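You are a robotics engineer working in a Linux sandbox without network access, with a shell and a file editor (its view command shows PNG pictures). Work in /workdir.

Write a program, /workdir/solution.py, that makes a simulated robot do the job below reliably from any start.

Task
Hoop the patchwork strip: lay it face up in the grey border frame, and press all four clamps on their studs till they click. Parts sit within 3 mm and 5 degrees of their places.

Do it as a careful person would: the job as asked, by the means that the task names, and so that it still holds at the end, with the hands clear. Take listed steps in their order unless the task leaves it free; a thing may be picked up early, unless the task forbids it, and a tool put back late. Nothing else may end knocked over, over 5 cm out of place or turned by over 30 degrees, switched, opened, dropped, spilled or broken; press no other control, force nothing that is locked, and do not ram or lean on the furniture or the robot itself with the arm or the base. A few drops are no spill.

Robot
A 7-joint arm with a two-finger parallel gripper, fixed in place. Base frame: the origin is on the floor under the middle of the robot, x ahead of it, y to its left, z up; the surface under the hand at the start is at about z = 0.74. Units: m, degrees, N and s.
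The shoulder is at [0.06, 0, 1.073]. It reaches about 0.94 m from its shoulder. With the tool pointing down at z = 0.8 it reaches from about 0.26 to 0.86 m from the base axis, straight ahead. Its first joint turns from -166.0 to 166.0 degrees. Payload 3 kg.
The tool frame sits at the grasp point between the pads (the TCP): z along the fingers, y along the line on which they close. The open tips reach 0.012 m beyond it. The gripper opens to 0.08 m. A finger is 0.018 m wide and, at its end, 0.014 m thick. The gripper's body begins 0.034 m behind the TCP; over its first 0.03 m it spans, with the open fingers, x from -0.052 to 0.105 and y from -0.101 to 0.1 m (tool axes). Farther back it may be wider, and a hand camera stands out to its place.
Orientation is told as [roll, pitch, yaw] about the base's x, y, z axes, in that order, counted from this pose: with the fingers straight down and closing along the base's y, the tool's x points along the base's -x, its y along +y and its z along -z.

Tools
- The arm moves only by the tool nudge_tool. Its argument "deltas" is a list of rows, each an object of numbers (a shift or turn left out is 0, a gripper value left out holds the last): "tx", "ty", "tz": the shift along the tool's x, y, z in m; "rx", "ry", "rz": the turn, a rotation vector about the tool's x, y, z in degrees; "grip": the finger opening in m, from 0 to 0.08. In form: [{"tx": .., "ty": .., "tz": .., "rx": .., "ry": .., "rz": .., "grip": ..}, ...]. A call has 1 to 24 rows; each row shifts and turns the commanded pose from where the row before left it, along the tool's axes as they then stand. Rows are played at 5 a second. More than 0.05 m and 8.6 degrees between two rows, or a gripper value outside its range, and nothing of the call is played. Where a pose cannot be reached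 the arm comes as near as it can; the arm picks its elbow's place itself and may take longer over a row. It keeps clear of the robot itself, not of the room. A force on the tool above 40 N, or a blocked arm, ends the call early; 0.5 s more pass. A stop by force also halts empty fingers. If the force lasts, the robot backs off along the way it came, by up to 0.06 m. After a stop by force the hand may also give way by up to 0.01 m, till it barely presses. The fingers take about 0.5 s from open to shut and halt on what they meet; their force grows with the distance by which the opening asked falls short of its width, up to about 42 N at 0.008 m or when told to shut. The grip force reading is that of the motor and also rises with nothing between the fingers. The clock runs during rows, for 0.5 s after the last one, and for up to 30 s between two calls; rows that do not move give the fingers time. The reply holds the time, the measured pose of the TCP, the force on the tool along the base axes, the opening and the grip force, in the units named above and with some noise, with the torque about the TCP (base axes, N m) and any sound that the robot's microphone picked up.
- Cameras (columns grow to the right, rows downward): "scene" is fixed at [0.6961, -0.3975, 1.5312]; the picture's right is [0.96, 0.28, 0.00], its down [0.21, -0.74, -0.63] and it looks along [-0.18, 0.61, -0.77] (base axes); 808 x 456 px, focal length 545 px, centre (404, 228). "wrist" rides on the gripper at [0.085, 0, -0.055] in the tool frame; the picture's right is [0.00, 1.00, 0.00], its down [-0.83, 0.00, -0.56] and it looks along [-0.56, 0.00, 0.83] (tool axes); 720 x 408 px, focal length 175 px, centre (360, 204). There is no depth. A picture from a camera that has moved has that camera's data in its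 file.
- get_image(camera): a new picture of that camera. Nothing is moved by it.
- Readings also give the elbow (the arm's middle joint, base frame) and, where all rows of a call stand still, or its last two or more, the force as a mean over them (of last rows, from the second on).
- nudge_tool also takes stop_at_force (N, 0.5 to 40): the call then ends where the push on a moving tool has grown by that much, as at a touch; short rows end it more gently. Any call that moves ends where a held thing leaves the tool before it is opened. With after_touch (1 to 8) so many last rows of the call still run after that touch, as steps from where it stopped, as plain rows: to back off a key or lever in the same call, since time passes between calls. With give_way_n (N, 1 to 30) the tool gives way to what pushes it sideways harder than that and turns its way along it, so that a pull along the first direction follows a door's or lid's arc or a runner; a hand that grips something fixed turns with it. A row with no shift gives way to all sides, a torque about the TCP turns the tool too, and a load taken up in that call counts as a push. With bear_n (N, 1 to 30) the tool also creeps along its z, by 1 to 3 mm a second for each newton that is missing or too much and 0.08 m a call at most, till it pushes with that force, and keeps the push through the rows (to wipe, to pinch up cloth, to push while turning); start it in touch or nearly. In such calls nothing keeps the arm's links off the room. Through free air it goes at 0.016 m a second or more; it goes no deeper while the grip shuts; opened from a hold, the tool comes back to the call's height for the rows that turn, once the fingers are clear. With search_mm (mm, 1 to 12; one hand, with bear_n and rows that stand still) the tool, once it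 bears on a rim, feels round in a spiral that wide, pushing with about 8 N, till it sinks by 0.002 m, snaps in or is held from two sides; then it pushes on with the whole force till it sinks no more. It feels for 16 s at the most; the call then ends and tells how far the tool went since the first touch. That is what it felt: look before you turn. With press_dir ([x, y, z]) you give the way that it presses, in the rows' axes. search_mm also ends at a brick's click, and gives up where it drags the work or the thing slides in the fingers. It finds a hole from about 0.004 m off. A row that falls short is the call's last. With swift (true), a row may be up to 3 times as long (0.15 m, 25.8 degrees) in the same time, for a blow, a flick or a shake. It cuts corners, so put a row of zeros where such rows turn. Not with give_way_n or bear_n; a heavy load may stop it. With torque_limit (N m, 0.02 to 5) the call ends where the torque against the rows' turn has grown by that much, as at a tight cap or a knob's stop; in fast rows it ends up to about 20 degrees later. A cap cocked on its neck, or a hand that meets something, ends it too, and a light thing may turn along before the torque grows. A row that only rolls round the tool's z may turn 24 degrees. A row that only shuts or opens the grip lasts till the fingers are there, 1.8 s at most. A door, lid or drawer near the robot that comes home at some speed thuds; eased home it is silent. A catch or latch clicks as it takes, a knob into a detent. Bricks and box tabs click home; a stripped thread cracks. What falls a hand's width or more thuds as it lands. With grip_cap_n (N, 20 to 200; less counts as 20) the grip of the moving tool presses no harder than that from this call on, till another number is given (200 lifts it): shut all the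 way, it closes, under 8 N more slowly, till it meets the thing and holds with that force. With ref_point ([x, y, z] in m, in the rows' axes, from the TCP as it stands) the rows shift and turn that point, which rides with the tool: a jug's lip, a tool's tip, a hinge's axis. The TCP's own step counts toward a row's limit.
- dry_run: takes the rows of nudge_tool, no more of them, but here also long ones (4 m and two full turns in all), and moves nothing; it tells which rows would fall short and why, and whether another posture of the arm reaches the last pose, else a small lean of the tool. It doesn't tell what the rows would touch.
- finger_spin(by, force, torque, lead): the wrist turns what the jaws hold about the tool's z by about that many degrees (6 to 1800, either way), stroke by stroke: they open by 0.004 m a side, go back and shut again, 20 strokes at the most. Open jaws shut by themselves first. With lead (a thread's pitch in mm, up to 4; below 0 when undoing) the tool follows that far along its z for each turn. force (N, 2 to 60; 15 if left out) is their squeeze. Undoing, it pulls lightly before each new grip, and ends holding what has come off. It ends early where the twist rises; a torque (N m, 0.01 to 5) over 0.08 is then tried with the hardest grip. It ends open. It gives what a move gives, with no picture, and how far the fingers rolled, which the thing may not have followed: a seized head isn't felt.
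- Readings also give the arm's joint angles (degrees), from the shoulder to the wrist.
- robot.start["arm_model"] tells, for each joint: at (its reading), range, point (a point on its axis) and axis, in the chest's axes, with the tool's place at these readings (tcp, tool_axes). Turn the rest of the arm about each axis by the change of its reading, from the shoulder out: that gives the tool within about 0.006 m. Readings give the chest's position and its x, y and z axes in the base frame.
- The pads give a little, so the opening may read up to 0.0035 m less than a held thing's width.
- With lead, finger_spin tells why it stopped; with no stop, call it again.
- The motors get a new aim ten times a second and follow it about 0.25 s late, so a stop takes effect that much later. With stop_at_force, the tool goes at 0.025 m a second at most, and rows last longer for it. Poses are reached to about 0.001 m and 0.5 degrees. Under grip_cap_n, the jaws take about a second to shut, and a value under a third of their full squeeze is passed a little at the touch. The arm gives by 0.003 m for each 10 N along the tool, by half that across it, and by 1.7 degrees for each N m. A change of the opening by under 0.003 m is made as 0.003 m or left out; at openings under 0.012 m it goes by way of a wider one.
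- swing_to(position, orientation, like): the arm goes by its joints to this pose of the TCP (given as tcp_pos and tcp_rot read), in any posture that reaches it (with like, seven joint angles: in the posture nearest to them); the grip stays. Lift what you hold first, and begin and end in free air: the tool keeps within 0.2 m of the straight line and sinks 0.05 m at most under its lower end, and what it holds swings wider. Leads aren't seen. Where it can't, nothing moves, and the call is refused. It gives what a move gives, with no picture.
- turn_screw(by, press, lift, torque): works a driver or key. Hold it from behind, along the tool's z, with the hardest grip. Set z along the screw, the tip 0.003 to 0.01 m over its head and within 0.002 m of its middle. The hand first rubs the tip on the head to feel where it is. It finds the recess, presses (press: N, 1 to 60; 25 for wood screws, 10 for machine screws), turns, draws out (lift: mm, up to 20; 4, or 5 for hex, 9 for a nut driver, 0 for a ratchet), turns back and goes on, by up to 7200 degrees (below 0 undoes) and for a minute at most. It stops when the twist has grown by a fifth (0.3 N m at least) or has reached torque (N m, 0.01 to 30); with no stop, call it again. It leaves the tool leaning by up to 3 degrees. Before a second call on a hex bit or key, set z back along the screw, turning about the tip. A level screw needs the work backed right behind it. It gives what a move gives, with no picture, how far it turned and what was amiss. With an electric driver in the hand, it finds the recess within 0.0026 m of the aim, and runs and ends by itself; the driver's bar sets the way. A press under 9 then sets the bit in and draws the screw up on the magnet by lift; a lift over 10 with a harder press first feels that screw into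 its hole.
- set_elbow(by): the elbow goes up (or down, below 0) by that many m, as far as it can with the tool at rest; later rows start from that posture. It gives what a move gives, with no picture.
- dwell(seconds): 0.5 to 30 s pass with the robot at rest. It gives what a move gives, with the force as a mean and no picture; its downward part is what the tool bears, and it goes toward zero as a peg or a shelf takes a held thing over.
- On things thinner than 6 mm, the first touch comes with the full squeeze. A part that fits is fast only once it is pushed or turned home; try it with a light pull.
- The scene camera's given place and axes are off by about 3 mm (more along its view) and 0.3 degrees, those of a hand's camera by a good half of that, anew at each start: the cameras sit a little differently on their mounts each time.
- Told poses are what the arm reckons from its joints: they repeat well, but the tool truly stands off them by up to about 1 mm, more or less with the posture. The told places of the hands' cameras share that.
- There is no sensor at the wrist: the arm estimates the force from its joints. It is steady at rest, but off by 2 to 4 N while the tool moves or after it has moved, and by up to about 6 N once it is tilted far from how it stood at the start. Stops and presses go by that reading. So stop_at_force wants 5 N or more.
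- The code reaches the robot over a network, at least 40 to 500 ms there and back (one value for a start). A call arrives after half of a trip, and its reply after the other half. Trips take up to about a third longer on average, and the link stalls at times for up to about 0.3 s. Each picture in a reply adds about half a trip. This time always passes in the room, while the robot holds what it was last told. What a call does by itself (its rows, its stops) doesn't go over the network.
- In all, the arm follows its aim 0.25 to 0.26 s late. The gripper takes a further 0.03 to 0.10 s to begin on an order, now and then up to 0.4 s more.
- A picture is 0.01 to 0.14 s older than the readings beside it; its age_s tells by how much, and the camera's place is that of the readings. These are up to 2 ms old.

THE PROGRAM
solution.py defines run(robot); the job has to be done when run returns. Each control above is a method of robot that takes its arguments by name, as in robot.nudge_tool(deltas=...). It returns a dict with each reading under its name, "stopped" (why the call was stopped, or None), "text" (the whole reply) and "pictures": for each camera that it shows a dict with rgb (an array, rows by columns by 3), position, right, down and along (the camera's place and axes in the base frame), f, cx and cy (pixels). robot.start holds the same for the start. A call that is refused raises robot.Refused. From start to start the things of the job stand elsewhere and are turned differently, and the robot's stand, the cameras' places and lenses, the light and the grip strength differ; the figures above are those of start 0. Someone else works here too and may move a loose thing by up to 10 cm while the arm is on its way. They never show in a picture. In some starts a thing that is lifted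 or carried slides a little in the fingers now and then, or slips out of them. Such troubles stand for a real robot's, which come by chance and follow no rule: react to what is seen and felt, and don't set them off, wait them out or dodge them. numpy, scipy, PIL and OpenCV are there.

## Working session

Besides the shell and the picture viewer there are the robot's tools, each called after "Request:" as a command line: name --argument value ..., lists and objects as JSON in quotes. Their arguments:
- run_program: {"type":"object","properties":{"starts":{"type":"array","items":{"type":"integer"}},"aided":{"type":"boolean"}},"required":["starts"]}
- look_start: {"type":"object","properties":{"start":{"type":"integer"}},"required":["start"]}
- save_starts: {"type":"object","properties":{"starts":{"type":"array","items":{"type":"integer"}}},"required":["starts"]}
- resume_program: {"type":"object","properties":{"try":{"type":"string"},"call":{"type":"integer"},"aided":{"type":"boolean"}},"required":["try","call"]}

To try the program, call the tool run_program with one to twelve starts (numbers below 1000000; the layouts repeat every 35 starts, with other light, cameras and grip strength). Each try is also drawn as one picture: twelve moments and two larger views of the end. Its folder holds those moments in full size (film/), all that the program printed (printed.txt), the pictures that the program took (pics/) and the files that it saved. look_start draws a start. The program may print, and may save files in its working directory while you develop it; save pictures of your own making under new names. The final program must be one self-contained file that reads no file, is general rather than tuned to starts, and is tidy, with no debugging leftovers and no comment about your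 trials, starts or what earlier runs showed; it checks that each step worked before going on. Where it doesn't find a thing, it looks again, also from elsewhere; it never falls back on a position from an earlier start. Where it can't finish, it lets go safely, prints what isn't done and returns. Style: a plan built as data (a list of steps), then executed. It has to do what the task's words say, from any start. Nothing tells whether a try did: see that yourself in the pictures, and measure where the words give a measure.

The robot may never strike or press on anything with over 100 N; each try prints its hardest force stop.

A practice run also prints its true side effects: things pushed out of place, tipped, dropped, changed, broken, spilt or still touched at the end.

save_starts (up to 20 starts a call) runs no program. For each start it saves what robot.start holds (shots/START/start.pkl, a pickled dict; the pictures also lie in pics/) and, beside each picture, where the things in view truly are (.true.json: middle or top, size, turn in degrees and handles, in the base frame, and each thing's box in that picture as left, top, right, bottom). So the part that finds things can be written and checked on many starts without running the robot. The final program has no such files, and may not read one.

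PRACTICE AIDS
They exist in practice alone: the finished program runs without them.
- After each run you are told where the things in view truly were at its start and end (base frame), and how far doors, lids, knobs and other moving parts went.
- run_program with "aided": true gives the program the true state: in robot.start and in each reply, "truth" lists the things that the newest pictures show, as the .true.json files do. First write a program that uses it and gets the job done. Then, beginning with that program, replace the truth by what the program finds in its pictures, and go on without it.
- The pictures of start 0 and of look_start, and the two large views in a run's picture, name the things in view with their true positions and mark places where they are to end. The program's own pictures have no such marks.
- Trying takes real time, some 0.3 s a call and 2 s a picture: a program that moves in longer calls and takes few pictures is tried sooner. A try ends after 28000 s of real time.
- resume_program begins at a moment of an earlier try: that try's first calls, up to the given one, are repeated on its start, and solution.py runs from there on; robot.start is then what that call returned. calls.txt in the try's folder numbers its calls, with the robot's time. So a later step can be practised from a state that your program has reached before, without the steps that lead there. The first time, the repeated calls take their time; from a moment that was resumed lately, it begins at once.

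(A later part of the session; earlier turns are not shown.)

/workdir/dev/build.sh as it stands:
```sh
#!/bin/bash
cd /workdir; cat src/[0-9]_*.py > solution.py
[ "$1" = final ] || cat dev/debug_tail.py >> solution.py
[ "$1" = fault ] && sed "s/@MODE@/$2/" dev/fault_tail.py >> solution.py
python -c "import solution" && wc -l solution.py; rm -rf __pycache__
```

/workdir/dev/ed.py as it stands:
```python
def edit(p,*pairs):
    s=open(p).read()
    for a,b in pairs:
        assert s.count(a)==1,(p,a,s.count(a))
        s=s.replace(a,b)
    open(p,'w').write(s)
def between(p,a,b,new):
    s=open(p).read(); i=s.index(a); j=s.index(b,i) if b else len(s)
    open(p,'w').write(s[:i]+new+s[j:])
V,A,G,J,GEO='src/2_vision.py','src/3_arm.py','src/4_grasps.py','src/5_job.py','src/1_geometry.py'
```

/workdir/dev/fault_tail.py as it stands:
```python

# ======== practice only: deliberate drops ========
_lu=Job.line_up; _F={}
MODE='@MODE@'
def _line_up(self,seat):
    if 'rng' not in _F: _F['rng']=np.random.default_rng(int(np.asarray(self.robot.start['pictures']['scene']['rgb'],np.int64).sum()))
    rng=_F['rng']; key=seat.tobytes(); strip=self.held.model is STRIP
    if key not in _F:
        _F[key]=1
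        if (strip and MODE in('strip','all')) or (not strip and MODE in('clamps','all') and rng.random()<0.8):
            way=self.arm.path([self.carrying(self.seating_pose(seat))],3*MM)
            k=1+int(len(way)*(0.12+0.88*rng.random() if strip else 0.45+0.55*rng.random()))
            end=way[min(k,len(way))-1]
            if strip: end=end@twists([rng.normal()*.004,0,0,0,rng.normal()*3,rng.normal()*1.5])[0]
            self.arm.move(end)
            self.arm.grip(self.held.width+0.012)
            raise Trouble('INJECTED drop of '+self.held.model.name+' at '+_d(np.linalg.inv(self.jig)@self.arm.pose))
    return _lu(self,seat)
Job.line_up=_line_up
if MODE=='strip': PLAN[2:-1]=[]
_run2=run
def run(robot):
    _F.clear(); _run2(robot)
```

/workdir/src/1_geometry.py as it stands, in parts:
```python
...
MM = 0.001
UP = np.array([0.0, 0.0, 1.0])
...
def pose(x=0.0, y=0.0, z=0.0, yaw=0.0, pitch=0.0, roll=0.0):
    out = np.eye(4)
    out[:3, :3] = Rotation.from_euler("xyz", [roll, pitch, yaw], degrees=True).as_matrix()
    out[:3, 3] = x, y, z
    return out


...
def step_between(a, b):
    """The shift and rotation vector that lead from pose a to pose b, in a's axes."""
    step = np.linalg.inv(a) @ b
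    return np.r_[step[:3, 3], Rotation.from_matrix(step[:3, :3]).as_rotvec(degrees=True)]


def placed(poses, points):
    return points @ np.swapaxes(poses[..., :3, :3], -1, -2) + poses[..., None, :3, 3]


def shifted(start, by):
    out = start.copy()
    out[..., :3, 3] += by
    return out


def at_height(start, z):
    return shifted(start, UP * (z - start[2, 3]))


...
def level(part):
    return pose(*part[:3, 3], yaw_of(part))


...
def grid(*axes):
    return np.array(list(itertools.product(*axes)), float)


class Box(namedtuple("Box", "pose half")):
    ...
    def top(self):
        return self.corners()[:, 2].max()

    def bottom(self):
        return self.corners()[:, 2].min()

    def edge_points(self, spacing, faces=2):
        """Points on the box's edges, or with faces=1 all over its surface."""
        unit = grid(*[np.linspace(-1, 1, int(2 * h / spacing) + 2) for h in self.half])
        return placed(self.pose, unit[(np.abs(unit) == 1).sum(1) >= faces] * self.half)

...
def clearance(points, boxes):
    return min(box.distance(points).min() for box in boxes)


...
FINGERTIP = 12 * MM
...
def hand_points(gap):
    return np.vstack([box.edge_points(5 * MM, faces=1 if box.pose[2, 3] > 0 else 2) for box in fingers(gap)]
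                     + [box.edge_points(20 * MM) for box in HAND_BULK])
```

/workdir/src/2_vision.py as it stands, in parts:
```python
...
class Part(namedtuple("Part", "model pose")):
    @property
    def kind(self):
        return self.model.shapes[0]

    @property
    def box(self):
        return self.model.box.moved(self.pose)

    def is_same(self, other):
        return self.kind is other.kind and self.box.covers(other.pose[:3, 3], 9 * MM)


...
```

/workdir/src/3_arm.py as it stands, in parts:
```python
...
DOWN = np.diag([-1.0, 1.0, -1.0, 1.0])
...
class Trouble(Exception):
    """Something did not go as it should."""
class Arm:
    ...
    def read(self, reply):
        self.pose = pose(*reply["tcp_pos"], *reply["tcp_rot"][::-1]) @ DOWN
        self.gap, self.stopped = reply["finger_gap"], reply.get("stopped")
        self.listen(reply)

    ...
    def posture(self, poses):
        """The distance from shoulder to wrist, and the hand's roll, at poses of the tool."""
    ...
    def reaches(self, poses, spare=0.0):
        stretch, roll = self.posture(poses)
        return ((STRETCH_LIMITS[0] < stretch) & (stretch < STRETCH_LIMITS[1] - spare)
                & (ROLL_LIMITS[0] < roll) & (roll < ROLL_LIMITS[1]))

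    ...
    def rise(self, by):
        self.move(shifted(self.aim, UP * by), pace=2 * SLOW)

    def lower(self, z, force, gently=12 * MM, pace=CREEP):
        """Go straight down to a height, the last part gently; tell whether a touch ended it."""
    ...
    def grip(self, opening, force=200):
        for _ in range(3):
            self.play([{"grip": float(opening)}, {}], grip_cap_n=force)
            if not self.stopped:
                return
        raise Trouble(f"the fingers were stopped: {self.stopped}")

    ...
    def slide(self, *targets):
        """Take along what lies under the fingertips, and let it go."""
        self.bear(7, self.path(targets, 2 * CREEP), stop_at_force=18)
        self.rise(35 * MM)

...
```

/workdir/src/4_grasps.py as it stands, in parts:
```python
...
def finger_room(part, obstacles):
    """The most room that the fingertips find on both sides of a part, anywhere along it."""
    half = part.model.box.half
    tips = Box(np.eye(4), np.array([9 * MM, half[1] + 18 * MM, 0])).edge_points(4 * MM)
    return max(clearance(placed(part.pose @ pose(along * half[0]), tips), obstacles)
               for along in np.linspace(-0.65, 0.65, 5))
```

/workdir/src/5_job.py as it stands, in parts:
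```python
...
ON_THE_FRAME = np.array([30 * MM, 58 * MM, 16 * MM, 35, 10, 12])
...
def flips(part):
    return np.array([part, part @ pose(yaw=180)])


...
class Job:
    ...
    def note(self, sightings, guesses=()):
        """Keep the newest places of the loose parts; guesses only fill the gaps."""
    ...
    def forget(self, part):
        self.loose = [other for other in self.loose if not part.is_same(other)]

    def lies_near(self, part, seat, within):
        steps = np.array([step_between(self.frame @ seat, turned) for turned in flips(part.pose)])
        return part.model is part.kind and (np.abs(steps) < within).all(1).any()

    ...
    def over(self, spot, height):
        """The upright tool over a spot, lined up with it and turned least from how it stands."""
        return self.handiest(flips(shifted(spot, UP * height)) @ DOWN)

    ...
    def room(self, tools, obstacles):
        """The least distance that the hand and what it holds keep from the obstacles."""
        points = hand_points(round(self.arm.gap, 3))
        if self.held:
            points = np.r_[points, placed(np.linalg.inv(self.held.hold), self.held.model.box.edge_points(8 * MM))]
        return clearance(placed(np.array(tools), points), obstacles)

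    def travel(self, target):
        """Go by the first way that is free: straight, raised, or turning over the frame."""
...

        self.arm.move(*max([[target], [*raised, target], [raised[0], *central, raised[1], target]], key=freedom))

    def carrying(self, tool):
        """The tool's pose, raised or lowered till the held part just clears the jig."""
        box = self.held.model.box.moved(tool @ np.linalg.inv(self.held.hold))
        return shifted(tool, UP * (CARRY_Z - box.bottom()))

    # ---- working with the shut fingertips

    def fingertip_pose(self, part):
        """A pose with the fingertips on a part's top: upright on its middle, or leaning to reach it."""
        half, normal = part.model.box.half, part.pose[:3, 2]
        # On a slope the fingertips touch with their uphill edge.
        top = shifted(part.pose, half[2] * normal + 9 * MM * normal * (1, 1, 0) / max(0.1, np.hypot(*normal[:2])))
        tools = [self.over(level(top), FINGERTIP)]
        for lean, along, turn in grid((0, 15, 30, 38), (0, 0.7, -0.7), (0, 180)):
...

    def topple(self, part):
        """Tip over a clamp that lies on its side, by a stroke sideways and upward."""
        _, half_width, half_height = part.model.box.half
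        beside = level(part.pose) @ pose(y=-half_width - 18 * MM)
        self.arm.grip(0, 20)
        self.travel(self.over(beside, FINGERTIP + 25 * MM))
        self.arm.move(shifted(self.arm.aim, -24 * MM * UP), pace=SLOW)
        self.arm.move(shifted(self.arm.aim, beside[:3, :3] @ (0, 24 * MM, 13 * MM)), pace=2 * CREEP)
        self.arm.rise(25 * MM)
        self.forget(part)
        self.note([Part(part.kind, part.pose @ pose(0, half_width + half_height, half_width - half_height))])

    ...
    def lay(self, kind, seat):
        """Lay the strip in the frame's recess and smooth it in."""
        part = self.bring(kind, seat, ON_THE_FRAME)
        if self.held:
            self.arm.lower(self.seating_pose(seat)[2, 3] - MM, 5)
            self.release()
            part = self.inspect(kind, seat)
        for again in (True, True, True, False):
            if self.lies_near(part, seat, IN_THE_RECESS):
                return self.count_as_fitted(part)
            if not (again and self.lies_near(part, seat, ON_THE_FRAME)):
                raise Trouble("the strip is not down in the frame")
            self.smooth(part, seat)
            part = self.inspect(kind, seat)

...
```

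```bash
cd /workdir; for s in 60 62 63 64; do echo "== $s"; grep 'MEASURED\|INSPECT\|bear\|!!!!!\|touch/lower' runs/016_start$s/log.txt | cut -c1-230; done
```

```text
== 60
   MEASURED strip (-1.0,140.2,8.4) y-180.0 t0.1
!!!!! 26.5 INJECTED drop of strip at (15.0,11.6,29.9) y2.4 t6.0
   MEASURED strip (-0.5,9.9,5.1) y-178.6 t13.2
44.2 smooth/touch/lower/follow n16 [5] [0.6638, 0.288, 0.7773] [-0.1, 0.3, 91.1] e[-0.1, 0.5, 8.8]/0.3 F[-1.0, 1.6, 1.3] g0.0/33.6 TOUCH10
47.1 smooth/slide/bear/follow n11 [7, 18] [0.6544, 0.2877, 0.7713] [-0.3, 0.1, 89.5] e[0.4, 0.4, -6.0]/0.3 F[-1.5, 0.4, 7.6] g0.0/32.9 
   INSPECT strip [0.34, 3.23, 1.58, 3.35, 0.05, -0.04]
57.1 smooth/touch/lower/follow n16 [5] [0.6602, 0.2865, 0.7723] [0.1, 0.0, 89.5] e[-0.8, 0.2, 8.7]/0.1 F[-1.0, 1.9, 1.8] g0.0/33.4 TOUCH10
59.6 smooth/slide/bear/follow n9 [7, 18] [0.658, 0.2878, 0.7714] [0.1, -0.3, 89.7] e[0.3, 1.1, -0.9]/0.3 F[-0.7, 2.0, 7.5] g0.0/34.0 
   INSPECT strip [0.18, 1.08, 1.56, 3.08, 0.06, 0.02]
69.8 smooth/touch/lower/follow n16 [5] [0.6588, 0.2869, 0.7722] [0.3, 0.2, 89.7] e[-0.8, -0.8, 8.5]/0.4 F[-1.3, 0.3, 0.4] g0.0/33.7 TOUCH10
72.1 smooth/slide/bear/follow n8 [7, 18] [0.6588, 0.2876, 0.7716] [-0.1, 0.1, 89.6] e[0.3, -0.3, -0.6]/0.1 F[-0.8, 0.4, 6.3] g0.0/33.1 
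   INSPECT strip [-0.0, 1.02, 1.53, 3.18, 0.02, -0.02]
!!!!! 76.6 the strip is not down in the frame
   MEASURED strip (-1.5,1.3,-0.3) y0.1 t0.5
89.2 smooth/touch/lower/follow n16 [5] [0.664, 0.2884, 0.7725] [0.3, 0.1, 89.6] e[0.1, -0.1, 9.3]/0.3 F[-0.4, 1.3, 1.2] g0.0/10.8 TOUCH9
91.5 smooth/slide/bear/follow n8 [7, 18] [0.663, 0.2881, 0.7702] [-0.1, 0.0, 89.7] e[0.1, 0.1, -2.3]/0.1 F[0.0, 0.7, 7.5] g0.0/10.8 
   INSPECT strip [-0.28, 0.45, 0.03, -0.07, 0.07, 0.03]
== 62
   MEASURED strip (0.4,139.8,8.7) y-0.0 t0.0
!!!!! 26.9 INJECTED drop of strip at (-1.2,107.5,30.6) y-1.7 t1.1
   MEASURED strip (-0.6,105.9,3.6) y178.8 t21.3
48.0 drag/touch/lower/follow n16 [5] [0.7104, 0.1864, 0.7767] [-0.1, -0.1, 88.5] e[0.8, -0.5, 9.7]/0.2 F[-1.1, 0.7, 2.1] g0.0/6.0 TOUCH9
54.0 drag/slide/bear/follow n24 [7, 18] [0.74, 0.1376, 0.7803] [-0.3, -0.3, 88.6] e[0.4, 2.7, 3.6]/0.4 F[-2.4, 2.4, 6.1] g0.0/5.3 
   MEASURED strip (48.2,134.1,8.6) y-0.4 t0.1
!!!!! 75.3 the arm was stopped: stopped in row 5: the held thing left the tool; the commanded pose is now the measured one
   MEASURED strip (11.0,28.0,9.6) y-0.4 t0.2
91.2 smooth/touch/lower/follow n16 [5] [0.6407, 0.1753, 0.7816] [0.1, 0.2, 89.6] e[-0.3, 0.2, 8.5]/0.2 F[0.7, 1.1, 0.9] g0.0/34.7 TOUCH10
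95.6 smooth/slide/bear/follow n18 [7, 18] [0.6142, 0.1862, 0.7784] [-0.4, -0.2, 90.1] e[1.1, 0.1, -3.2]/0.5 F[0.2, -1.9, 6.7] g0.0/34.6 
   INSPECT strip [1.04, 5.38, 7.76, 9.28, 0.78, 8.83]
106.3 smooth/touch/lower/follow n16 [5] [0.609, 0.1843, 0.7787] [0.1, 0.1, 98.6] e[0.2, -0.1, 8.9]/0.2 F[-0.9, 0.3, 0.4] g0.0/34.7 TOUCH10
109.0 smooth/slide/bear/follow n10 [7, 18] [0.604, 0.1868, 0.7771] [-0.1, 0.0, 89.8] e[0.7, -0.1, -1.6]/0.2 F[0.9, 0.6, 7.3] g0.0/34.6 
   INSPECT strip [0.27, 1.94, 7.29, 8.24, 0.61, 6.58]
119.6 smooth/touch/lower/follow n16 [5] [0.606, 0.1855, 0.778] [0.1, 0.5, 96.6] e[0.3, 0.1, 8.7]/0.4 F[1.0, -1.1, 0.7] g0.0/35.0 TOUCH11
121.9 smooth/slide/bear/follow n8 [7, 18] [0.6046, 0.1871, 0.7771] [-0.1, 0.1, 89.9] e[0.9, 0.3, -0.9]/0.1 F[1.7, 0.4, 7.7] g0.0/35.0 
   INSPECT strip [-0.12, 1.62, 7.21, 8.2, 0.51, 5.98]
!!!!! 126.5 the strip is not down in the frame
   MEASURED strip (-0.5,1.8,6.0) y5.9 t8.4
141.8 smooth/touch/lower/follow n16 [5] [0.606, 0.1852, 0.778] [0.2, 0.0, 95.8] e[0.1, -0.7, 8.5]/0.2 F[-0.2, 0.0, 0.2] g0.0/11.9 TOUCH10
144.1 smooth/slide/bear/follow n8 [7, 18] [0.605, 0.187, 0.7771] [-0.4, 0.1, 89.5] e[0.9, 0.2, -0.9]/0.5 F[-0.2, 0.1, 7.1] g0.0/11.5 
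   INSPECT strip [-0.34, 1.26, 7.2, 7.9, 0.47, 5.36]
154.2 smooth/touch/lower/follow n16 [5] [0.6053, 0.1863, 0.778] [-0.1, -0.2, 95.4] e[-0.5, -0.1, 8.9]/0.3 F[1.6, 0.5, 2.2] g0.0/11.5 TOUCH9
156.5 smooth/slide/bear/follow n8 [7, 18] [0.6046, 0.1873, 0.7731] [-0.3, 0.1, 89.9] e[0.1, 0.4, -4.9]/0.3 F[-0.7, 1.8, 6.3] g0.0/11.4 
   INSPECT strip [2.62, 2.19, 3.22, 0.08, 0.14, -1.39]
168.4 smooth/touch/lower/follow n16 [5] [0.6153, 0.1831, 0.7737] [0.1, -0.1, 88.7] e[-0.3, -0.3, 8.5]/0.4 F[1.1, -1.0, 0.5] g0.0/12.0 TOUCH11
170.9 smooth/slide/bear/follow n9 [7, 18] [0.6142, 0.186, 0.7718] [-0.1, 0.1, 89.9] e[0.7, -0.1, -1.9]/0.2 F[0.2, -0.6, 6.6] g0.0/12.1 
   INSPECT strip [0.18, 1.48, 1.85, 3.15, 0.13, -1.09]
!!!!! 175.5 the strip is not down in the frame
   MEASURED strip (-1.0,2.0,0.0) y179.0 t0.5
188.9 smooth/touch/lower/follow n16 [5] [0.6144, 0.187, 0.7727] [0.6, -0.1, 88.9] e[-0.1, 0.0, 9.2]/0.4 F[-0.8, 1.1, 1.0] g0.0/11.7 TOUCH11
191.3 smooth/slide/bear/follow n8 [7, 18] [0.6127, 0.1865, 0.7719] [0.2, -0.2, 89.7] e[-0.3, -0.2, -0.8]/0.3 F[-1.0, -1.1, 7.2] g0.0/11.2 
   INSPECT strip [0.02, 1.01, 1.81, 3.21, 0.13, -0.85]
201.6 smooth/touch/lower/follow n16 [5] [0.6091, 0.1865, 0.7726] [0.4, 0.2, 89.4] e[0.2, 0.1, 8.7]/0.6 F[-1.2, 0.8, 0.9] g0.0/11.6 TOUCH9
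203.9 smooth/slide/bear/follow n8 [7, 18] [0.6089, 0.1869, 0.7716] [-0.1, -0.2, 90.2] e[1.0, 0.5, -1.0]/0.4 F[-0.5, 0.1, 7.0] g0.0/11.6 
   INSPECT strip [0.1, 0.49, 1.81, 2.95, 0.07, -0.78]
214.2 smooth/touch/lower/follow n16 [5] [0.6094, 0.1864, 0.7723] [0.2, 0.1, 89.2] e[0.1, -0.4, 8.4]/0.2 F[1.7, -0.8, 1.7] g0.0/11.5 TOUCH10
216.5 smooth/slide/bear/follow n8 [7, 18] [0.6083, 0.1874, 0.7702] [0.1, 0.2, 89.8] e[-0.5, 0.6, -2.1]/0.3 F[-0.4, 0.8, 8.0] g0.0/11.9 
   INSPECT strip [-0.06, -0.08, 0.35, 0.08, 0.1, -0.37]
== 63
   MEASURED strip (0.8,139.7,8.3) y180.0 t0.0
!!!!! 28.5 INJECTED drop of strip at (-5.5,20.2,30.1) y178.8 t0.3
   MEASURED strip (-6.4,20.2,9.0) y179.2 t14.0
46.6 smooth/touch/lower/follow n16 [5] [0.6238, 0.0919, 0.7812] [-0.1, 0.1, -90.6] e[-0.1, -0.2, 8.7]/0.1 F[-1.8, -0.6, 3.3] g0.0/2.9 TOUCH11
50.3 smooth/slide/bear/follow n15 [7, 18] [0.6035, 0.0852, 0.7749] [0.3, -0.1, -90.0] e[-0.2, -0.3, -6.3]/0.4 F[0.2, 2.6, 6.0] g0.0/2.8 
   MEASURED strip (-1.0,11.4,5.7) y-5.5 t11.5
   INSPECT strip [-1.01, 11.43, 7.24, 11.49, 0.57, -5.54]
64.0 smooth/touch/lower/follow n16 [5] [0.6155, 0.0886, 0.7776] [-0.1, 0.1, -95.3] e[0.5, 0.2, 8.4]/0.1 F[-1.4, 0.9, 3.1] g0.0/2.3 TOUCH11
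67.1 smooth/slide/bear/follow n12 [7, 18] [0.6036, 0.0869, 0.7757] [-0.2, 0.2, -89.6] e[-0.0, 0.4, -1.9]/0.3 F[-2.8, 1.8, 6.1] g0.0/2.1 
   INSPECT strip [-0.72, 7.18, 6.44, 9.99, 0.55, -6.17]
83.3 smooth/touch/lower/follow n16 [5] [0.6108, 0.0877, 0.7773] [-0.1, 0.3, 83.9] e[0.8, -0.0, 8.7]/0.3 F[-1.6, -1.4, 3.1] g0.0/3.1 TOUCH11
86.0 smooth/slide/bear/follow n10 [7, 18] [0.6036, 0.0865, 0.7724] [-0.2, -0.1, 89.9] e[0.7, 0.5, -4.9]/0.3 F[-5.0, 0.9, 8.9] g0.0/2.7 
   INSPECT strip [-0.86, 1.89, 2.79, 2.22, 1.17, -1.78]
!!!!! 90.6 the strip is not down in the frame
   MEASURED strip (-2.2,2.8,1.5) y178.1 t0.9
105.5 smooth/touch/lower/follow n16 [5] [0.6148, 0.0883, 0.7731] [0.1, 0.0, 88.2] e[-0.2, 0.1, 8.1]/0.1 F[-0.7, 0.9, 2.3] g0.0/2.1 TOUCH11
107.8 smooth/slide/bear/follow n8 [7, 18] [0.6127, 0.0871, 0.7714] [0.3, 0.0, 89.8] e[-0.3, -0.3, -1.7]/0.4 F[-1.8, -0.3, 7.0] g0.0/2.3 
   INSPECT strip [-0.66, 0.48, 1.58, -0.06, 1.22, -0.09]
118.1 smooth/touch/lower/follow n16 [5] [0.6144, 0.088, 0.7719] [-0.1, 0.2, 90.1] e[0.2, 0.8, 8.2]/0.2 F[-2.4, 0.3, 3.3] g0.0/2.5 TOUCH10
120.4 smooth/slide/bear/follow n8 [7, 18] [0.6137, 0.0869, 0.7697] [-0.2, 0.2, 90.2] e[-0.0, 0.3, -2.2]/0.3 F[-4.0, 0.2, 7.1] g0.0/1.9 
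   INSPECT strip [-0.82, 0.29, -0.08, -0.1, 0.03, -0.01]
== 64
   MEASURED strip (-0.3,140.3,8.8) y0.0 t0.0
!!!!! 24.0 INJECTED drop of strip at (-1.8,32.4,30.3) y-0.6 t0.3
   MEASURED strip (-1.6,31.6,9.9) y-0.7 t17.5
40.5 smooth/touch/lower/follow n16 [5] [0.6345, 0.1887, 0.782] [-0.2, -0.1, 89.2] e[-0.1, 0.2, 8.7]/0.2 F[0.7, 3.4, 1.1] g0.0/33.6 TOUCH11
44.9 smooth/slide/bear/follow n19 [7, 18] [0.6036, 0.1877, 0.7761] [-0.2, -0.3, 89.5] e[0.6, 0.8, -5.9]/0.5 F[1.8, 2.4, 6.7] g0.0/33.4 
   INSPECT strip [-0.57, 4.01, 5.84, 8.83, 1.01, -3.62]
53.8 smooth/touch/lower/follow n16 [5] [0.6071, 0.1868, 0.7774] [0.1, 0.1, 86.7] e[0.1, -0.4, 9.5]/0.4 F[-1.0, 1.2, 0.5] g0.0/33.0 TOUCH9
56.2 smooth/slide/bear/follow n9 [7, 18] [0.603, 0.1861, 0.7732] [0.1, 0.3, 90.1] e[-0.0, 0.0, -4.2]/0.4 F[-0.1, -0.7, 6.5] g0.0/33.8 
   INSPECT strip [-1.59, 1.88, 2.61, 2.01, 1.14, -1.89]
66.2 smooth/touch/lower/follow n16 [5] [0.6118, 0.1876, 0.7743] [0.0, -0.2, 88.0] e[-0.1, -0.1, 9.6]/0.2 F[1.0, -1.7, 2.4] g0.0/33.0 TOUCH9
68.0 smooth/slide/bear/follow n8 [7, 18] [0.6107, 0.1855, 0.7727] [-0.1, -0.1, 89.4] e[0.6, -0.5, -1.6]/0.5 F[1.3, 1.9, -0.6] g0.0/34.1 TOUCH7
   INSPECT strip [-1.72, 0.42, 1.67, -0.15, 1.17, -0.28]
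!!!!! 71.0 the strip is not down in the frame
   MEASURED strip (-2.5,1.1,0.0) y179.8 t0.7
82.2 smooth/touch/lower/follow n16 [5] [0.6137, 0.1882, 0.7768] [-0.1, -0.1, 89.7] e[0.1, -0.2, 13.3]/0.2 F[0.1, 1.4, 0.0] g0.0/2.8 TOUCH6
84.4 smooth/slide/bear/follow n8 [7, 18] [0.6137, 0.1866, 0.7725] [0.1, -0.1, 89.9] e[0.2, -0.1, -4.3]/0.1 F[-0.9, 0.6, 7.0] g0.0/3.4 
   INSPECT strip [-1.87, 0.79, 1.59, -0.1, 1.24, -0.07]
93.4 smooth/touch/lower/follow n16 [5] [0.6144, 0.1873, 0.7725] [-0.1, 0.0, 89.9] e[0.0, -0.1, 8.7]/0.1 F[0.3, -0.2, 2.3] g0.0/3.0 TOUCH10
95.5 smooth/slide/bear/follow n8 [7, 18] [0.6141, 0.1851, 0.7709] [-0.4, -0.1, 89.7] e[0.5, -0.4, -1.6]/0.5 F[0.8, 0.5, 7.6] g0.0/2.7 
   INSPECT strip [-0.45, 0.78, -0.03, -0.13, 0.01, -0.01]
```

```bash
cd /workdir; cat > /tmp/e6.py <<'EOF'
exec(open('dev/ed.py').read())
edit(V,("""    def is_same(self""",'''    @property
    def touch_spot(self):
        """The middle of the top, but a little downhill on a slope: fingertips touch it with their uphill edge."""
        normal = self.pose[:3, 2]
        downhill = normal * (1, 1, 0) / max(0.1, np.hypot(*normal[:2]))
        return shifted(self.pose, self.model.box.half[2] * normal + 9 * MM * downhill)

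    def is_same(self'''))
between(J,"    # ---- working with the shut fingertips","    def topple(",'''    # ---- working with the fingertips

    def fingertip_pose(self, part):
        """A pose with the shut fingertips on a part's top: upright on its middle, or leaning to reach it."""
        tools = [self.over(level(part.touch_spot), FINGERTIP)]
        for lean, along, turn in grid((0, 15, 30, 38), (0, 0.7, -0.7), (0, 180)):
            spot = (part.touch_spot @ pose(along * part.model.box.half[0]))[:3, 3]
            outward = np.angle(complex(*(spot - self.arm.shoulder)[:2]), deg=True)
            tools.append(pose(*spot, outward) @ pose(z=9 * MM * np.sin(np.radians(lean)), pitch=-lean)
                         @ pose(z=FINGERTIP, yaw=turn) @ DOWN)
        obstacles = self.obstacles(but=part)
        for tool in tools:
            if self.arm.reaches(tool) and clearance(placed(shifted(tool, 3 * MM * UP), hand_points(0)), obstacles) > 0:
                return tool
        self.forget(part)
        raise Trouble(f"the {part.model.name} is out of reach")

    def touch(self, tool, opening=0):
        self.arm.grip(opening, 20)
        self.travel(shifted(tool, 20 * MM * UP))
        if not self.arm.lower(tool[2, 3] - 8 * MM, 5, gently=15 * MM):
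            raise Trouble("the fingertips met nothing")

    def press(self, part, push):
        self.touch(self.fingertip_pose(part))
        self.arm.press(*push)
        self.arm.rise(25 * MM)

    def smooth(self, part, seat):
        """With the fingertips apart, slide the strip to its place and work it round till it drops in."""
        self.touch(self.over(level(part.touch_spot) @ pose(yaw=90), FINGERTIP), opening=0.05)
        target = min(flips(self.frame @ seat), key=lambda turned: np.abs(step_between(turned, part.pose)[5]))
        hold = np.linalg.inv(level(part.pose)) @ self.arm.aim
        # The strip lags behind the fingertips, so they go past its place; the recess stops it.
        past = -4 * MM * np.sign(step_between(target, part.pose)[:2])
        strokes = [pose(*past * corner) for corner in ((0, 0), (1, 1), (-1, 1), (1, 1), (1, -1), (-1, -1), (0, 0))]
        self.arm.slide(*[at_height(target @ stroke @ hold, self.arm.aim[2, 3]) for stroke in strokes])

    def drag(self, part):
        """Draw a part by its top to where it lies flat, has more room and is nearer; gives it there."""
        self.touch(self.fingertip_pose(part))
        self.forget(part)
        floor = part.box.bottom()
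        obstacles = [box for box in self.obstacles() if box.top() > floor + 3 * MM]
        flat = at_height(level(part.pose), floor + part.model.box.half[2])
        surface = part.model.box.edge_points(5 * MM, faces=1)

        def gain(way):
            rooms = [clearance(placed(part.pose, surface) + share * way + 2 * MM * UP, obstacles)
                     for share in (0, 0.1, 0.3, 0.6, 1)]
            tools = np.array([shifted(self.arm.aim, share * way + 3 * MM * UP) for share in (0.5, 1)])
            free = min(rooms) > min(rooms[0], 3 * MM) - MM and self.room(tools, obstacles) > 0
            there = Part(part.model, shifted(flat, way))
            return (min(clearance(placed(there.pose, surface), obstacles), 0.025)
                    + min(finger_room(there, obstacles), 0.01)
                    - max(self.arm.posture(there.pose @ DOWN)[0], 0.68) + (free and self.arm.reaches(tools).all()))

        ways = [pose(yaw=turn)[:3, 0] * length for length, turn in grid((0.03, 0.05, 0.07), range(0, 360, 15))]
        way = max(ways, key=gain)
        self.arm.slide(shifted(self.arm.aim, way))
        moved = Part(part.model, shifted(flat, way))
        self.note([moved])
        return moved

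''')
edit(J,("for again in (True, True, True, False):\n            if self.lies_near(part, seat, IN","for rounds_left in range(4, -1, -1):\n            if self.lies_near(part, seat, IN"),("if not (again and self.lies_near(part, seat, ON_THE_FRAME))","if not (rounds_left and self.lies_near(part, seat, ON_THE_FRAME))"))
EOF
python /tmp/e6.py; dev/build.sh fault strip
```

```text
1400 solution.py
```

Request:
run_program --starts '[60,62,63,64,58,56]'

```text
start 60: the program ran to its end; ended at 79 s after 36 calls; force stops 0; side effects: none; picture: runs/017_start60/film.png
truly, at the start (base frame, m): patchwork strip middle [0.803, 0.287, 0.766], turned -90.0 degrees; long frame clamp middle [0.572, 0.463, 0.747], turned -166.0 degrees; long frame clamp middle [0.559, 0.118, 0.747], turned -41.0 degrees; short frame clamp middle [0.553, 0.37, 0.747], turned 5.0 degrees; short frame clamp middle [0.903, 0.146, 0.747], turned 97.0 degrees; border frame middle [0.663, 0.287, 0.758], turned -90.0 degrees; thumb nut middle [0.63, -0.043, 0.762], turned -90.0 degrees; number ring middle [0.682, -0.043, 0.76], turned -90.0 degrees; parts board middle [0.708, -0.043, 0.752], turned 0.0 degrees; tension spring middle [0.734, -0.043, 0.766], turned -90.0 degrees
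truly, at the end (base frame, m): patchwork strip middle [0.663, 0.287, 0.756], turned -90.0 degrees; long frame clamp middle [0.572, 0.463, 0.747], turned -166.0 degrees; long frame clamp middle [0.559, 0.118, 0.747], turned -41.0 degrees; short frame clamp middle [0.553, 0.37, 0.747], turned 5.0 degrees; short frame clamp middle [0.903, 0.146, 0.747], turned 97.0 degrees; border frame middle [0.663, 0.287, 0.758], turned -90.0 degrees; number ring middle [0.682, -0.043, 0.76], turned -90.0 degrees; tension spring middle [0.734, -0.043, 0.766], turned -90.0 degrees; parts board middle [0.708, -0.043, 0.752], turned 0.0 degrees; spring cup middle [0.786, -0.043, 0.76], turned -90.0 degrees
!!!!! 25.7 INJECTED drop of strip at (14.2,11.3,30.8) y2.5 t6.3
!!! clicks 0 pops 0 searches 0 smooth 2 aside 0 drag 0 tip-press 0 topple 0
The strip is hooped.

start 62: the program ran to its end; ended at 141 s after 67 calls; force stops 0; side effects: none; picture: runs/017_start62/film.png
truly, at the start (base frame, m): patchwork strip middle [0.753, 0.187, 0.766], turned -90.0 degrees; long frame clamp middle [0.615, 0.383, 0.747], turned -3.0 degrees; long frame clamp middle [0.475, 0.115, 0.747], turned -46.0 degrees; short frame clamp middle [0.543, 0.485, 0.747], turned -8.0 degrees; short frame clamp middle [0.618, 0.031, 0.747], turned 104.0 degrees; thumb nut middle [0.58, -0.143, 0.762], turned -90.0 degrees; number ring middle [0.632, -0.143, 0.76], turned -90.0 degrees; parts board middle [0.658, -0.143, 0.752], turned 0.0 degrees; tension spring middle [0.684, -0.143, 0.766], turned -90.0 degrees; tensioner block middle [0.648, -0.283, 0.788], turned -90.0 degrees; spring cup middle [0.736, -0.143, 0.76], turned -90.0 degrees; scrap tray middle [0.598, -0.433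, 0.749], turned -90.0 degrees; rusty disc middle [0.758, -0.293, 0.742], turned -90.0 degrees; border frame middle [0.613, 0.187, 0.758], turned -90.0 degrees; spare disc holder middle [0.718, -0.423, 0.752], turned -90.0 degrees
truly, at the end (base frame, m): patchwork strip middle [0.615, 0.186, 0.756], turned -90.0 degrees; long frame clamp middle [0.615, 0.383, 0.747], turned -3.0 degrees; long frame clamp middle [0.475, 0.115, 0.747], turned -46.0 degrees; short frame clamp middle [0.543, 0.485, 0.747], turned -8.0 degrees; short frame clamp middle [0.618, 0.031, 0.747], turned 104.0 degrees; border frame middle [0.614, 0.187, 0.758], turned -90.0 degrees; number ring middle [0.632, -0.143, 0.76], turned -90.0 degrees; thumb nut middle [0.58, -0.143, 0.762], turned -90.0 degrees; tension spring middle [0.684, -0.143, 0.766], turned -90.0 degrees; parts board middle [0.658, -0.143, 0.752], turned 0.0 degrees; spring cup middle [0.736, -0.143, 0.76], turned -90.0 degrees
!!!!! 26.3 INJECTED drop of strip at (-1.2,107.8,29.7) y-1.4 t1.1
!!! clicks 0 pops 0 searches 0 smooth 1 aside 1 drag 1 tip-press 0 topple 0
The strip is hooped.

start 63: the program ran to its end; ended at 144 s after 63 calls; force stops 1, the hardest at 40 N; side effects: none; picture: runs/017_start63/film.png
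truly, at the start (base frame, m): patchwork strip middle [0.753, 0.087, 0.766], turned -90.0 degrees; long frame clamp middle [0.567, 0.336, 0.747], turned -172.0 degrees; long frame clamp middle [0.58, -0.066, 0.747], turned -167.0 degrees; short frame clamp middle [0.468, 0.114, 0.747], turned 74.0 degrees; short frame clamp middle [0.834, 0.059, 0.747], turned 164.0 degrees
truly, at the end (base frame, m): patchwork strip middle [0.615, 0.085, 0.756], turned -90.0 degrees; long frame clamp middle [0.567, 0.336, 0.747], turned -172.0 degrees; long frame clamp middle [0.58, -0.066, 0.747], turned -167.0 degrees; short frame clamp middle [0.468, 0.114, 0.747], turned 74.0 degrees; short frame clamp middle [0.834, 0.059, 0.747], turned 164.0 degrees; border frame middle [0.614, 0.086, 0.758], turned -90.0 degrees; parts board middle [0.658, -0.243, 0.752], turned 0.0 degrees
!!!!! 28.5 INJECTED drop of strip at (-5.9,20.9,29.8) y178.7 t0.3
!!!!! 118.0 the strip is not down in the frame
!!! clicks 0 pops 0 searches 0 smooth 5 aside 0 drag 0 tip-press 0 topple 0
The strip is hooped.

start 64: the program ran to its end; ended at 257 s after 117 calls; force stops 1, the hardest at 40 N; side effects: none; picture: runs/017_start64/film.png
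truly, at the start (base frame, m): patchwork strip middle [0.753, 0.187, 0.766], turned -90.0 degrees; long frame clamp middle [0.633, 0.409, 0.747], turned -66.0 degrees; long frame clamp middle [0.444, 0.283, 0.747], turned 82.0 degrees; short frame clamp middle [0.514, 0.288, 0.747], turned -45.0 degrees; short frame clamp middle [0.589, 0.028, 0.747], turned -38.0 degrees; border frame middle [0.613, 0.187, 0.758], turned -90.0 degrees
truly, at the end (base frame, m): patchwork strip middle [0.614, 0.189, 0.756], turned -90.0 degrees; long frame clamp middle [0.633, 0.409, 0.747], turned -66.0 degrees; long frame clamp middle [0.444, 0.283, 0.747], turned 82.0 degrees; short frame clamp middle [0.514, 0.288, 0.747], turned -45.0 degrees; short frame clamp middle [0.589, 0.028, 0.747], turned -38.0 degrees; border frame middle [0.614, 0.188, 0.758], turned -90.0 degrees; number ring middle [0.632, -0.143, 0.76], turned -90.0 degrees; thumb nut middle [0.58, -0.143, 0.762], turned -90.0 degrees; tension spring middle [0.684, -0.143, 0.766], turned -90.0 degrees; parts board middle [0.658, -0.143, 0.752], turned 0.0 degrees; spring cup middle [0.736, -0.143, 0.76], turned -90.0 degrees
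!!!!! 23.8 INJECTED drop of strip at (-1.9,33.0,29.9) y-0.6 t0.3
!!!!! 116.6 the strip is not down in the frame
!!!!! 209.3 the strip is not down in the frame
!!! clicks 0 pops 0 searches 0 smooth 10 aside 0 drag 0 tip-press 0 topple 0
The strip is hooped.

start 58: the program ran to its end; ended at 121 s after 59 calls; force stops 0; side effects: none; picture: runs/017_start58/film.png
truly, at the start (base frame, m): patchwork strip middle [0.753, -0.113, 0.766], turned -90.0 degrees; long frame clamp middle [0.818, 0.131, 0.747], turned 151.0 degrees; long frame clamp middle [0.44, -0.259, 0.747], turned -69.0 degrees; short frame clamp middle [0.6, 0.045, 0.747], turned 163.0 degrees; short frame clamp middle [0.728, -0.342, 0.747], turned 91.0 degrees; border frame middle [0.613, -0.113, 0.758], turned -90.0 degrees; thumb nut middle [0.58, -0.443, 0.762], turned -90.0 degrees; number ring middle [0.632, -0.443, 0.76], turned -90.0 degrees; parts board middle [0.658, -0.443, 0.752], turned 0.0 degrees; tension spring middle [0.684, -0.443, 0.766], turned -90.0 degrees
truly, at the end (base frame, m): patchwork strip middle [0.614, -0.113, 0.756], turned -90.0 degrees; long frame clamp middle [0.818, 0.131, 0.747], turned 151.0 degrees; long frame clamp middle [0.44, -0.259, 0.747], turned -69.0 degrees; short frame clamp middle [0.6, 0.045, 0.747], turned 163.0 degrees; short frame clamp middle [0.728, -0.342, 0.747], turned 91.0 degrees; border frame middle [0.613, -0.113, 0.758], turned -90.0 degrees; number ring middle [0.632, -0.443, 0.76], turned -90.0 degrees; thumb nut middle [0.58, -0.443, 0.762], turned -90.0 degrees; tension spring middle [0.684, -0.443, 0.766], turned -90.0 degrees; parts board middle [0.658, -0.443, 0.752], turned 0.0 degrees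; spring cup middle [0.736, -0.443, 0.76], turned -90.0 degrees
!!!!! 26.6 INJECTED drop of strip at (-6.6,106.7,30.2) y-177.6 t1.4
!!! clicks 0 pops 0 searches 0 smooth 0 aside 0 drag 2 tip-press 0 topple 0
The strip is hooped.

start 56: the program ran to its end; ended at 114 s after 56 calls; force stops 0; side effects: none; picture: runs/017_start56/film.png
truly, at the start (base frame, m): patchwork strip middle [0.753, 0.187, 0.766], turned -90.0 degrees; long frame clamp middle [0.697, -0.033, 0.747], turned -106.0 degrees; long frame clamp middle [0.501, -0.032, 0.747], turned 50.0 degrees; short frame clamp middle [0.68, 0.45, 0.747], turned 8.0 degrees; short frame clamp middle [0.844, 0.033, 0.747], turned 126.0 degrees; thumb nut middle [0.58, -0.143, 0.762], turned -90.0 degrees; number ring middle [0.632, -0.143, 0.76], turned -90.0 degrees; tension spring middle [0.684, -0.143, 0.766], turned -90.0 degrees; parts board middle [0.658, -0.143, 0.752], turned 0.0 degrees; tensioner block middle [0.648, -0.283, 0.788], turned -90.0 degrees; spring cup middle [0.736, -0.143, 0.76], turned -90.0 degrees; scrap tray middle [0.598, -0.433, 0.749], turned -90.0 degrees; rusty disc middle [0.758, -0.293, 0.742], turned -90.0 degrees
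truly, at the end (base frame, m): patchwork strip middle [0.613, 0.188, 0.756], turned -90.0 degrees; long frame clamp middle [0.697, -0.033, 0.747], turned -106.0 degrees; long frame clamp middle [0.501, -0.032, 0.747], turned 50.0 degrees; short frame clamp middle [0.68, 0.45, 0.747], turned 8.0 degrees; short frame clamp middle [0.844, 0.033, 0.747], turned 126.0 degrees; border frame middle [0.614, 0.187, 0.758], turned -90.0 degrees; parts board middle [0.658, -0.143, 0.752], turned 0.0 degrees; spring cup middle [0.736, -0.143, 0.76], turned -90.0 degrees
!!!!! 28.0 INJECTED drop of strip at (-4.4,104.2,30.8) y2.2 t0.8
!!! clicks 0 pops 0 searches 0 smooth 0 aside 1 drag 1 tip-press 0 topple 0
The strip is hooped.
```

```bash
cd /workdir; for s in 60 62 63 64 58 56; do echo "== $s"; grep 'MEASURED\|INSPECT\|bear\|!!!!!' runs/017_start$s/log.txt | cut -c1-180; done
```

```text
== 60
   MEASURED strip (-0.7,140.2,8.3) y-180.0 t0.1
!!!!! 25.7 INJECTED drop of strip at (14.2,11.3,30.8) y2.5 t6.3
   MEASURED strip (-1.1,10.8,4.8) y-177.8 t13.5
48.5 smooth/slide/bear/follow n24 [7, 18] [0.6551, 0.289, 0.7716] [-0.1, 0.2, 179.8] e[1.2, 1.6, -5.0]/0.3 F[2.4, 3.0, 6.9] g0.0504/0.1 
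   INSPECT strip [0.59, 2.54, 1.57, 3.18, -0.06, 0.02]
68.4 smooth/slide/bear/follow n21 [7, 18] [0.658, 0.2856, 0.77] [0.0, -0.1, 179.6] e[0.4, -2.0, -2.0]/0.1 F[0.9, 0.5, 5.9] g0.0504/0.2 
   INSPECT strip [0.73, -0.05, -0.04, -0.1, -0.06, 0.09]
== 62
   MEASURED strip (0.5,140.0,8.7) y0.0 t0.1
!!!!! 26.3 INJECTED drop of strip at (-1.2,107.8,29.7) y-1.4 t1.1
   MEASURED strip (-0.7,106.1,3.5) y178.7 t21.3
53.8 drag/slide/bear/follow n22 [7, 18] [0.6958, 0.1296, 0.7656] [0.0, -0.1, 88.5] e[1.3, -0.1, -11.3]/0.2 F[-1.4, -1.0, 0.1] g0.0/5.2 
55.8 drag/slide/bear/follow n6 [7, 18] [0.694, 0.1208, 0.7642] [-0.2, -0.2, 88.6] e[2.3, 1.5, -12.7]/0.3 F[0.0, 1.3, 6.9] g0.0/5.0 
   MEASURED strip (52.7,90.9,-7.0) y179.7 t0.1
   MEASURED strip (1.5,139.5,8.8) y0.2 t0.1
   INSPECT strip [0.82, -0.7, 1.77, -3.09, 0.07, 0.14]
131.6 smooth/slide/bear/follow n21 [7, 18] [0.6235, 0.1865, 0.7705] [0.0, 0.2, 0.0] e[4.7, 0.1, -1.7]/0.2 F[0.0, -2.0, -0.2] g0.0488/0.0 TOUCH8
   INSPECT strip [1.23, 0.75, 0.16, 0.11, 0.05, 0.04]
== 63
   MEASURED strip (0.8,139.8,8.4) y-0.0 t0.1
!!!!! 28.5 INJECTED drop of strip at (-5.9,20.9,29.8) y178.7 t0.3
   MEASURED strip (-6.0,20.9,9.2) y179.0 t14.1
50.9 smooth/slide/bear/follow n22 [7, 18] [0.6085, 0.0859, 0.7743] [-0.2, -0.1, 0.2] e[0.9, -1.0, -6.7]/0.2 F[-3.7, -3.0, 6.1] g0.0515/0.9 
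52.8 smooth/slide/bear/follow n6 [7, 18] [0.6048, 0.0862, 0.7739] [-0.1, -0.2, 0.3] e[1.2, 0.7, -7.1]/0.2 F[-0.3, 1.5, 6.4] g0.0487/0.1 
   MEASURED strip (0.8,13.8,5.6) y-3.2 t14.8
   INSPECT strip [0.8, 13.76, 7.06, 14.78, -0.46, -3.22]
74.4 smooth/slide/bear/follow n22 [7, 18] [0.5981, 0.0869, 0.7728] [0.2, -0.1, -180.0] e[-6.6, 0.9, -4.2]/0.3 F[-1.7, 1.5, 2.5] g0.0489/0.1 stopped in row 15: the force on the tool
   INSPECT strip [1.18, 9.41, 5.85, 12.57, -0.08, -1.07]
93.5 smooth/slide/bear/follow n24 [7, 18] [0.6047, 0.0866, 0.7739] [0.1, 0.3, -179.4] e[1.6, -0.8, -2.4]/0.4 F[1.3, 0.6, 6.2] g0.0489/0.4 
   INSPECT strip [0.95, 11.09, 5.91, 12.81, -0.01, -0.22]
112.5 smooth/slide/bear/follow n24 [7, 18] [0.6027, 0.0922, 0.7714] [0.0, 0.2, 0.3] e[-0.6, 4.5, -5.2]/0.2 F[-1.7, -0.8, 3.0] g0.0511/0.2 TOUCH17
   INSPECT strip [0.14, 3.43, 1.58, 3.37, 0.01, -0.02]
!!!!! 118.0 the strip is not down in the frame
   MEASURED strip (-0.8,4.0,0.6) y-0.1 t0.6
134.6 smooth/slide/bear/follow n22 [7, 18] [0.6138, 0.0832, 0.77] [-0.1, 0.1, -0.1] e[1.2, -4.6, -2.1]/0.3 F[-3.2, 0.4, 0.8] g0.05/0.0 TOUCH15
   INSPECT strip [1.01, 1.01, -0.13, -0.01, -0.03, -0.17]
== 64
   MEASURED strip (-0.4,140.3,8.8) y0.0 t0.0
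!!!!! 23.8 INJECTED drop of strip at (-1.9,33.0,29.9) y-0.6 t0.3
   MEASURED strip (-1.8,31.7,9.9) y-0.6 t17.5
45.0 smooth/slide/bear/follow n22 [7, 18] [0.602, 0.1841, 0.7721] [0.3, 0.1, 179.7] e[0.4, 1.3, -9.4]/0.4 F[-1.4, 3.7, 9.3] g0.0503/0.0 
47.6 smooth/slide/bear/follow n10 [7, 18] [0.6042, 0.1872, 0.7708] [0.3, 0.2, 179.8] e[1.3, 0.4, -10.7]/0.4 F[0.8, 2.7, 6.7] g0.0503/0.0 
   MEASURED strip (0.8,26.9,8.0) y176.7 t17.3
   INSPECT strip [0.84, 26.87, 9.51, 17.25, 0.48, -3.47]
68.8 smooth/slide/bear/follow n22 [7, 18] [0.6063, 0.1903, 0.7725] [0.0, 0.1, 179.9] e[-0.7, -0.0, -8.2]/0.1 F[-0.7, 1.2, 6.8] g0.0505/0.0 
71.0 smooth/slide/bear/follow n8 [7, 18] [0.6036, 0.1858, 0.7719] [0.0, 0.2, 179.8] e[0.7, -0.6, -8.8]/0.2 F[1.4, 0.5, 6.7] g0.0505/0.1 
   MEASURED strip (1.2,21.8,6.3) y0.0 t17.0
   INSPECT strip [1.22, 21.83, 7.82, 16.97, -0.08, 0.04]
92.7 smooth/slide/bear/follow n22 [7, 18] [0.6033, 0.1911, 0.7747] [0.1, 0.4, -0.2] e[-3.5, 5.4, -3.8]/0.4 F[-1.4, 2.4, 2.3] g0.0505/0.3 TOUCH21
   INSPECT strip [-0.42, 8.34, 5.8, 12.15, 0.0, 0.15]
110.2 smooth/slide/bear/follow n23 [7, 18] [0.6055, 0.1899, 0.7742] [0.0, 0.5, -179.8] e[1.0, 1.9, -2.4]/0.7 F[3.5, 2.7, 6.7] g0.0504/0.1 
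   INSPECT strip [-0.37, 12.75, 6.31, 13.4, 0.07, 0.23]
!!!!! 116.6 the strip is not down in the frame
   MEASURED strip (-0.5,13.2,5.3) y-0.1 t13.9
135.4 smooth/slide/bear/follow n22 [7, 18] [0.6041, 0.1892, 0.7735] [0.2, 0.1, -0.7] e[-0.4, 0.5, -3.9]/0.4 F[0.6, 0.3, 4.2] g0.0516/0.9 
136.6 smooth/slide/bear/follow n3 [7, 18] [0.6028, 0.188, 0.7729] [0.2, 0.1, -0.6] e[-0.3, 0.6, -4.5]/0.3 F[-0.3, 0.9, 8.3] g0.0516/0.0 
   MEASURED strip (-1.2,17.0,5.4) y0.1 t14.8
   INSPECT strip [-0.85, 16.61, 6.58, 14.81, 0.0, 0.35]
157.9 smooth/slide/bear/follow n22 [7, 18] [0.6067, 0.19, 0.7738] [0.1, 0.0, -0.4] e[0.7, -0.0, -3.7]/0.1 F[1.4, 0.1, 4.0] g0.0515/0.0 
159.2 smooth/slide/bear/follow n4 [7, 18] [0.6048, 0.1884, 0.7734] [0.1, -0.2, -0.3] e[1.4, 1.0, -4.1]/0.2 F[2.3, 2.7, 7.7] g0.0516/0.3 
   MEASURED strip (-0.4,16.4,5.7) y0.1 t15.2
   INSPECT strip [-0.04, 15.99, 6.94, 15.17, -0.05, 0.38]
180.8 smooth/slide/bear/follow n22 [7, 18] [0.6058, 0.1884, 0.7736] [0.0, 0.2, -0.4] e[-0.2, -1.7, -4.1]/0.2 F[2.1, -0.5, 6.4] g0.0514/0.1 
182.2 smooth/slide/bear/follow n4 [7, 18] [0.6035, 0.1875, 0.7733] [0.1, 0.2, -0.4] e[0.2, 0.1, -4.4]/0.2 F[2.1, 3.0, 7.0] g0.0516/1.0 
   MEASURED strip (-1.4,16.6,5.9) y0.2 t15.0
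   INSPECT strip [-0.99, 16.24, 7.13, 14.99, -0.03, 0.44]
203.0 smooth/slide/bear/follow n22 [7, 18] [0.6042, 0.1845, 0.7745] [0.0, 0.2, -0.1] e[-1.8, -5.6, -3.4]/0.3 F[1.5, 0.9, 3.7] g0.0488/0.1 stopped in row 20: the force on the tool p
   INSPECT strip [1.0, 11.71, 6.09, 12.98, 0.04, -0.04]
!!!!! 209.3 the strip is not down in the frame
   MEASURED strip (1.6,12.6,5.0) y-0.1 t13.4
227.8 smooth/slide/bear/follow n22 [7, 18] [0.6076, 0.1845, 0.7723] [-0.1, -0.5, -0.2] e[2.3, -0.4, -5.0]/0.5 F[2.9, 1.6, 7.4] g0.05/0.1 
229.0 smooth/slide/bear/follow n3 [7, 18] [0.6062, 0.1853, 0.7721] [-0.1, -0.5, -0.3] e[2.2, -0.9, -5.2]/0.5 F[2.2, -1.2, 6.5] g0.0499/0.0 
   INSPECT strip [1.02, 2.71, 1.63, 3.29, -0.06, -0.06]
248.2 smooth/slide/bear/follow n22 [7, 18] [0.6082, 0.1906, 0.7707] [0.0, -0.1, 179.9] e[1.5, 3.9, -2.2]/0.1 F[1.0, 2.7, 1.8] g0.05/0.1 TOUCH16
   INSPECT strip [-0.22, 0.7, 0.02, -0.01, -0.1, -0.07]
== 58
   MEASURED strip (0.0,139.8,8.5) y-180.0 t0.0
!!!!! 26.6 INJECTED drop of strip at (-6.6,106.7,30.2) y-177.6 t1.4
   MEASURED strip (-5.7,104.8,3.1) y2.1 t20.2
53.3 drag/slide/bear/follow n22 [7, 18] [0.6921, -0.0496, 0.7671] [0.1, 0.0, -87.9] e[-0.4, -0.0, -8.9]/0.1 F[1.7, -0.4, 2.0] g0.0/3.3 
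55.3 drag/slide/bear/follow n6 [7, 18] [0.6905, -0.0406, 0.7642] [0.2, -0.1, -87.9] e[0.8, -1.5, -11.8]/0.2 F[1.8, -1.8, 7.4] g0.0/3.4 
   MEASURED strip (-47.1,91.7,-7.6) y-0.5 t0.0
   MEASURED strip (-47.1,91.5,-7.5) y-0.5 t0.0
84.3 drag/slide/bear/follow n22 [7, 18] [0.7048, -0.0065, 0.764] [0.2, -0.2, -90.4] e[0.9, -0.3, -0.2]/0.3 F[1.3, -3.0, 6.1] g0.0008/0.0 
86.2 drag/slide/bear/follow n6 [7, 18] [0.7045, 0.0034, 0.7641] [0.2, -0.1, -90.5] e[0.6, -1.2, -0.1]/0.2 F[1.2, -2.8, 7.6] g0.0006/0.0 
   MEASURED strip (-114.0,92.4,-7.5) y-0.7 t0.0
   INSPECT strip [-0.64, 0.03, 0.05, 0.16, 0.04, 0.1]
== 56
   MEASURED strip (0.2,140.1,8.5) y180.0 t0.2
!!!!! 28.0 INJECTED drop of strip at (-4.4,104.2,30.8) y2.2 t0.8
   MEASURED strip (-4.0,103.8,2.7) y2.1 t19.9
53.7 drag/slide/bear/follow n22 [7, 18] [0.6941, 0.2473, 0.7639] [-0.2, 0.0, 92.0] e[1.7, -1.0, -12.3]/0.3 F[1.9, -2.6, 6.3] g0.0/31.4 
55.7 drag/slide/bear/follow n6 [7, 18] [0.6911, 0.258, 0.7641] [-0.2, -0.1, 92.1] e[1.5, -0.7, -12.1]/0.2 F[1.3, -1.5, 7.4] g0.0/31.7 
   MEASURED strip (-59.8,88.5,-7.6) y0.2 t0.2
   MEASURED strip (-1.2,141.1,8.4) y0.2 t0.2
   INSPECT strip [-0.38, -0.5, -0.12, 0.18, 0.31, -0.07]
```

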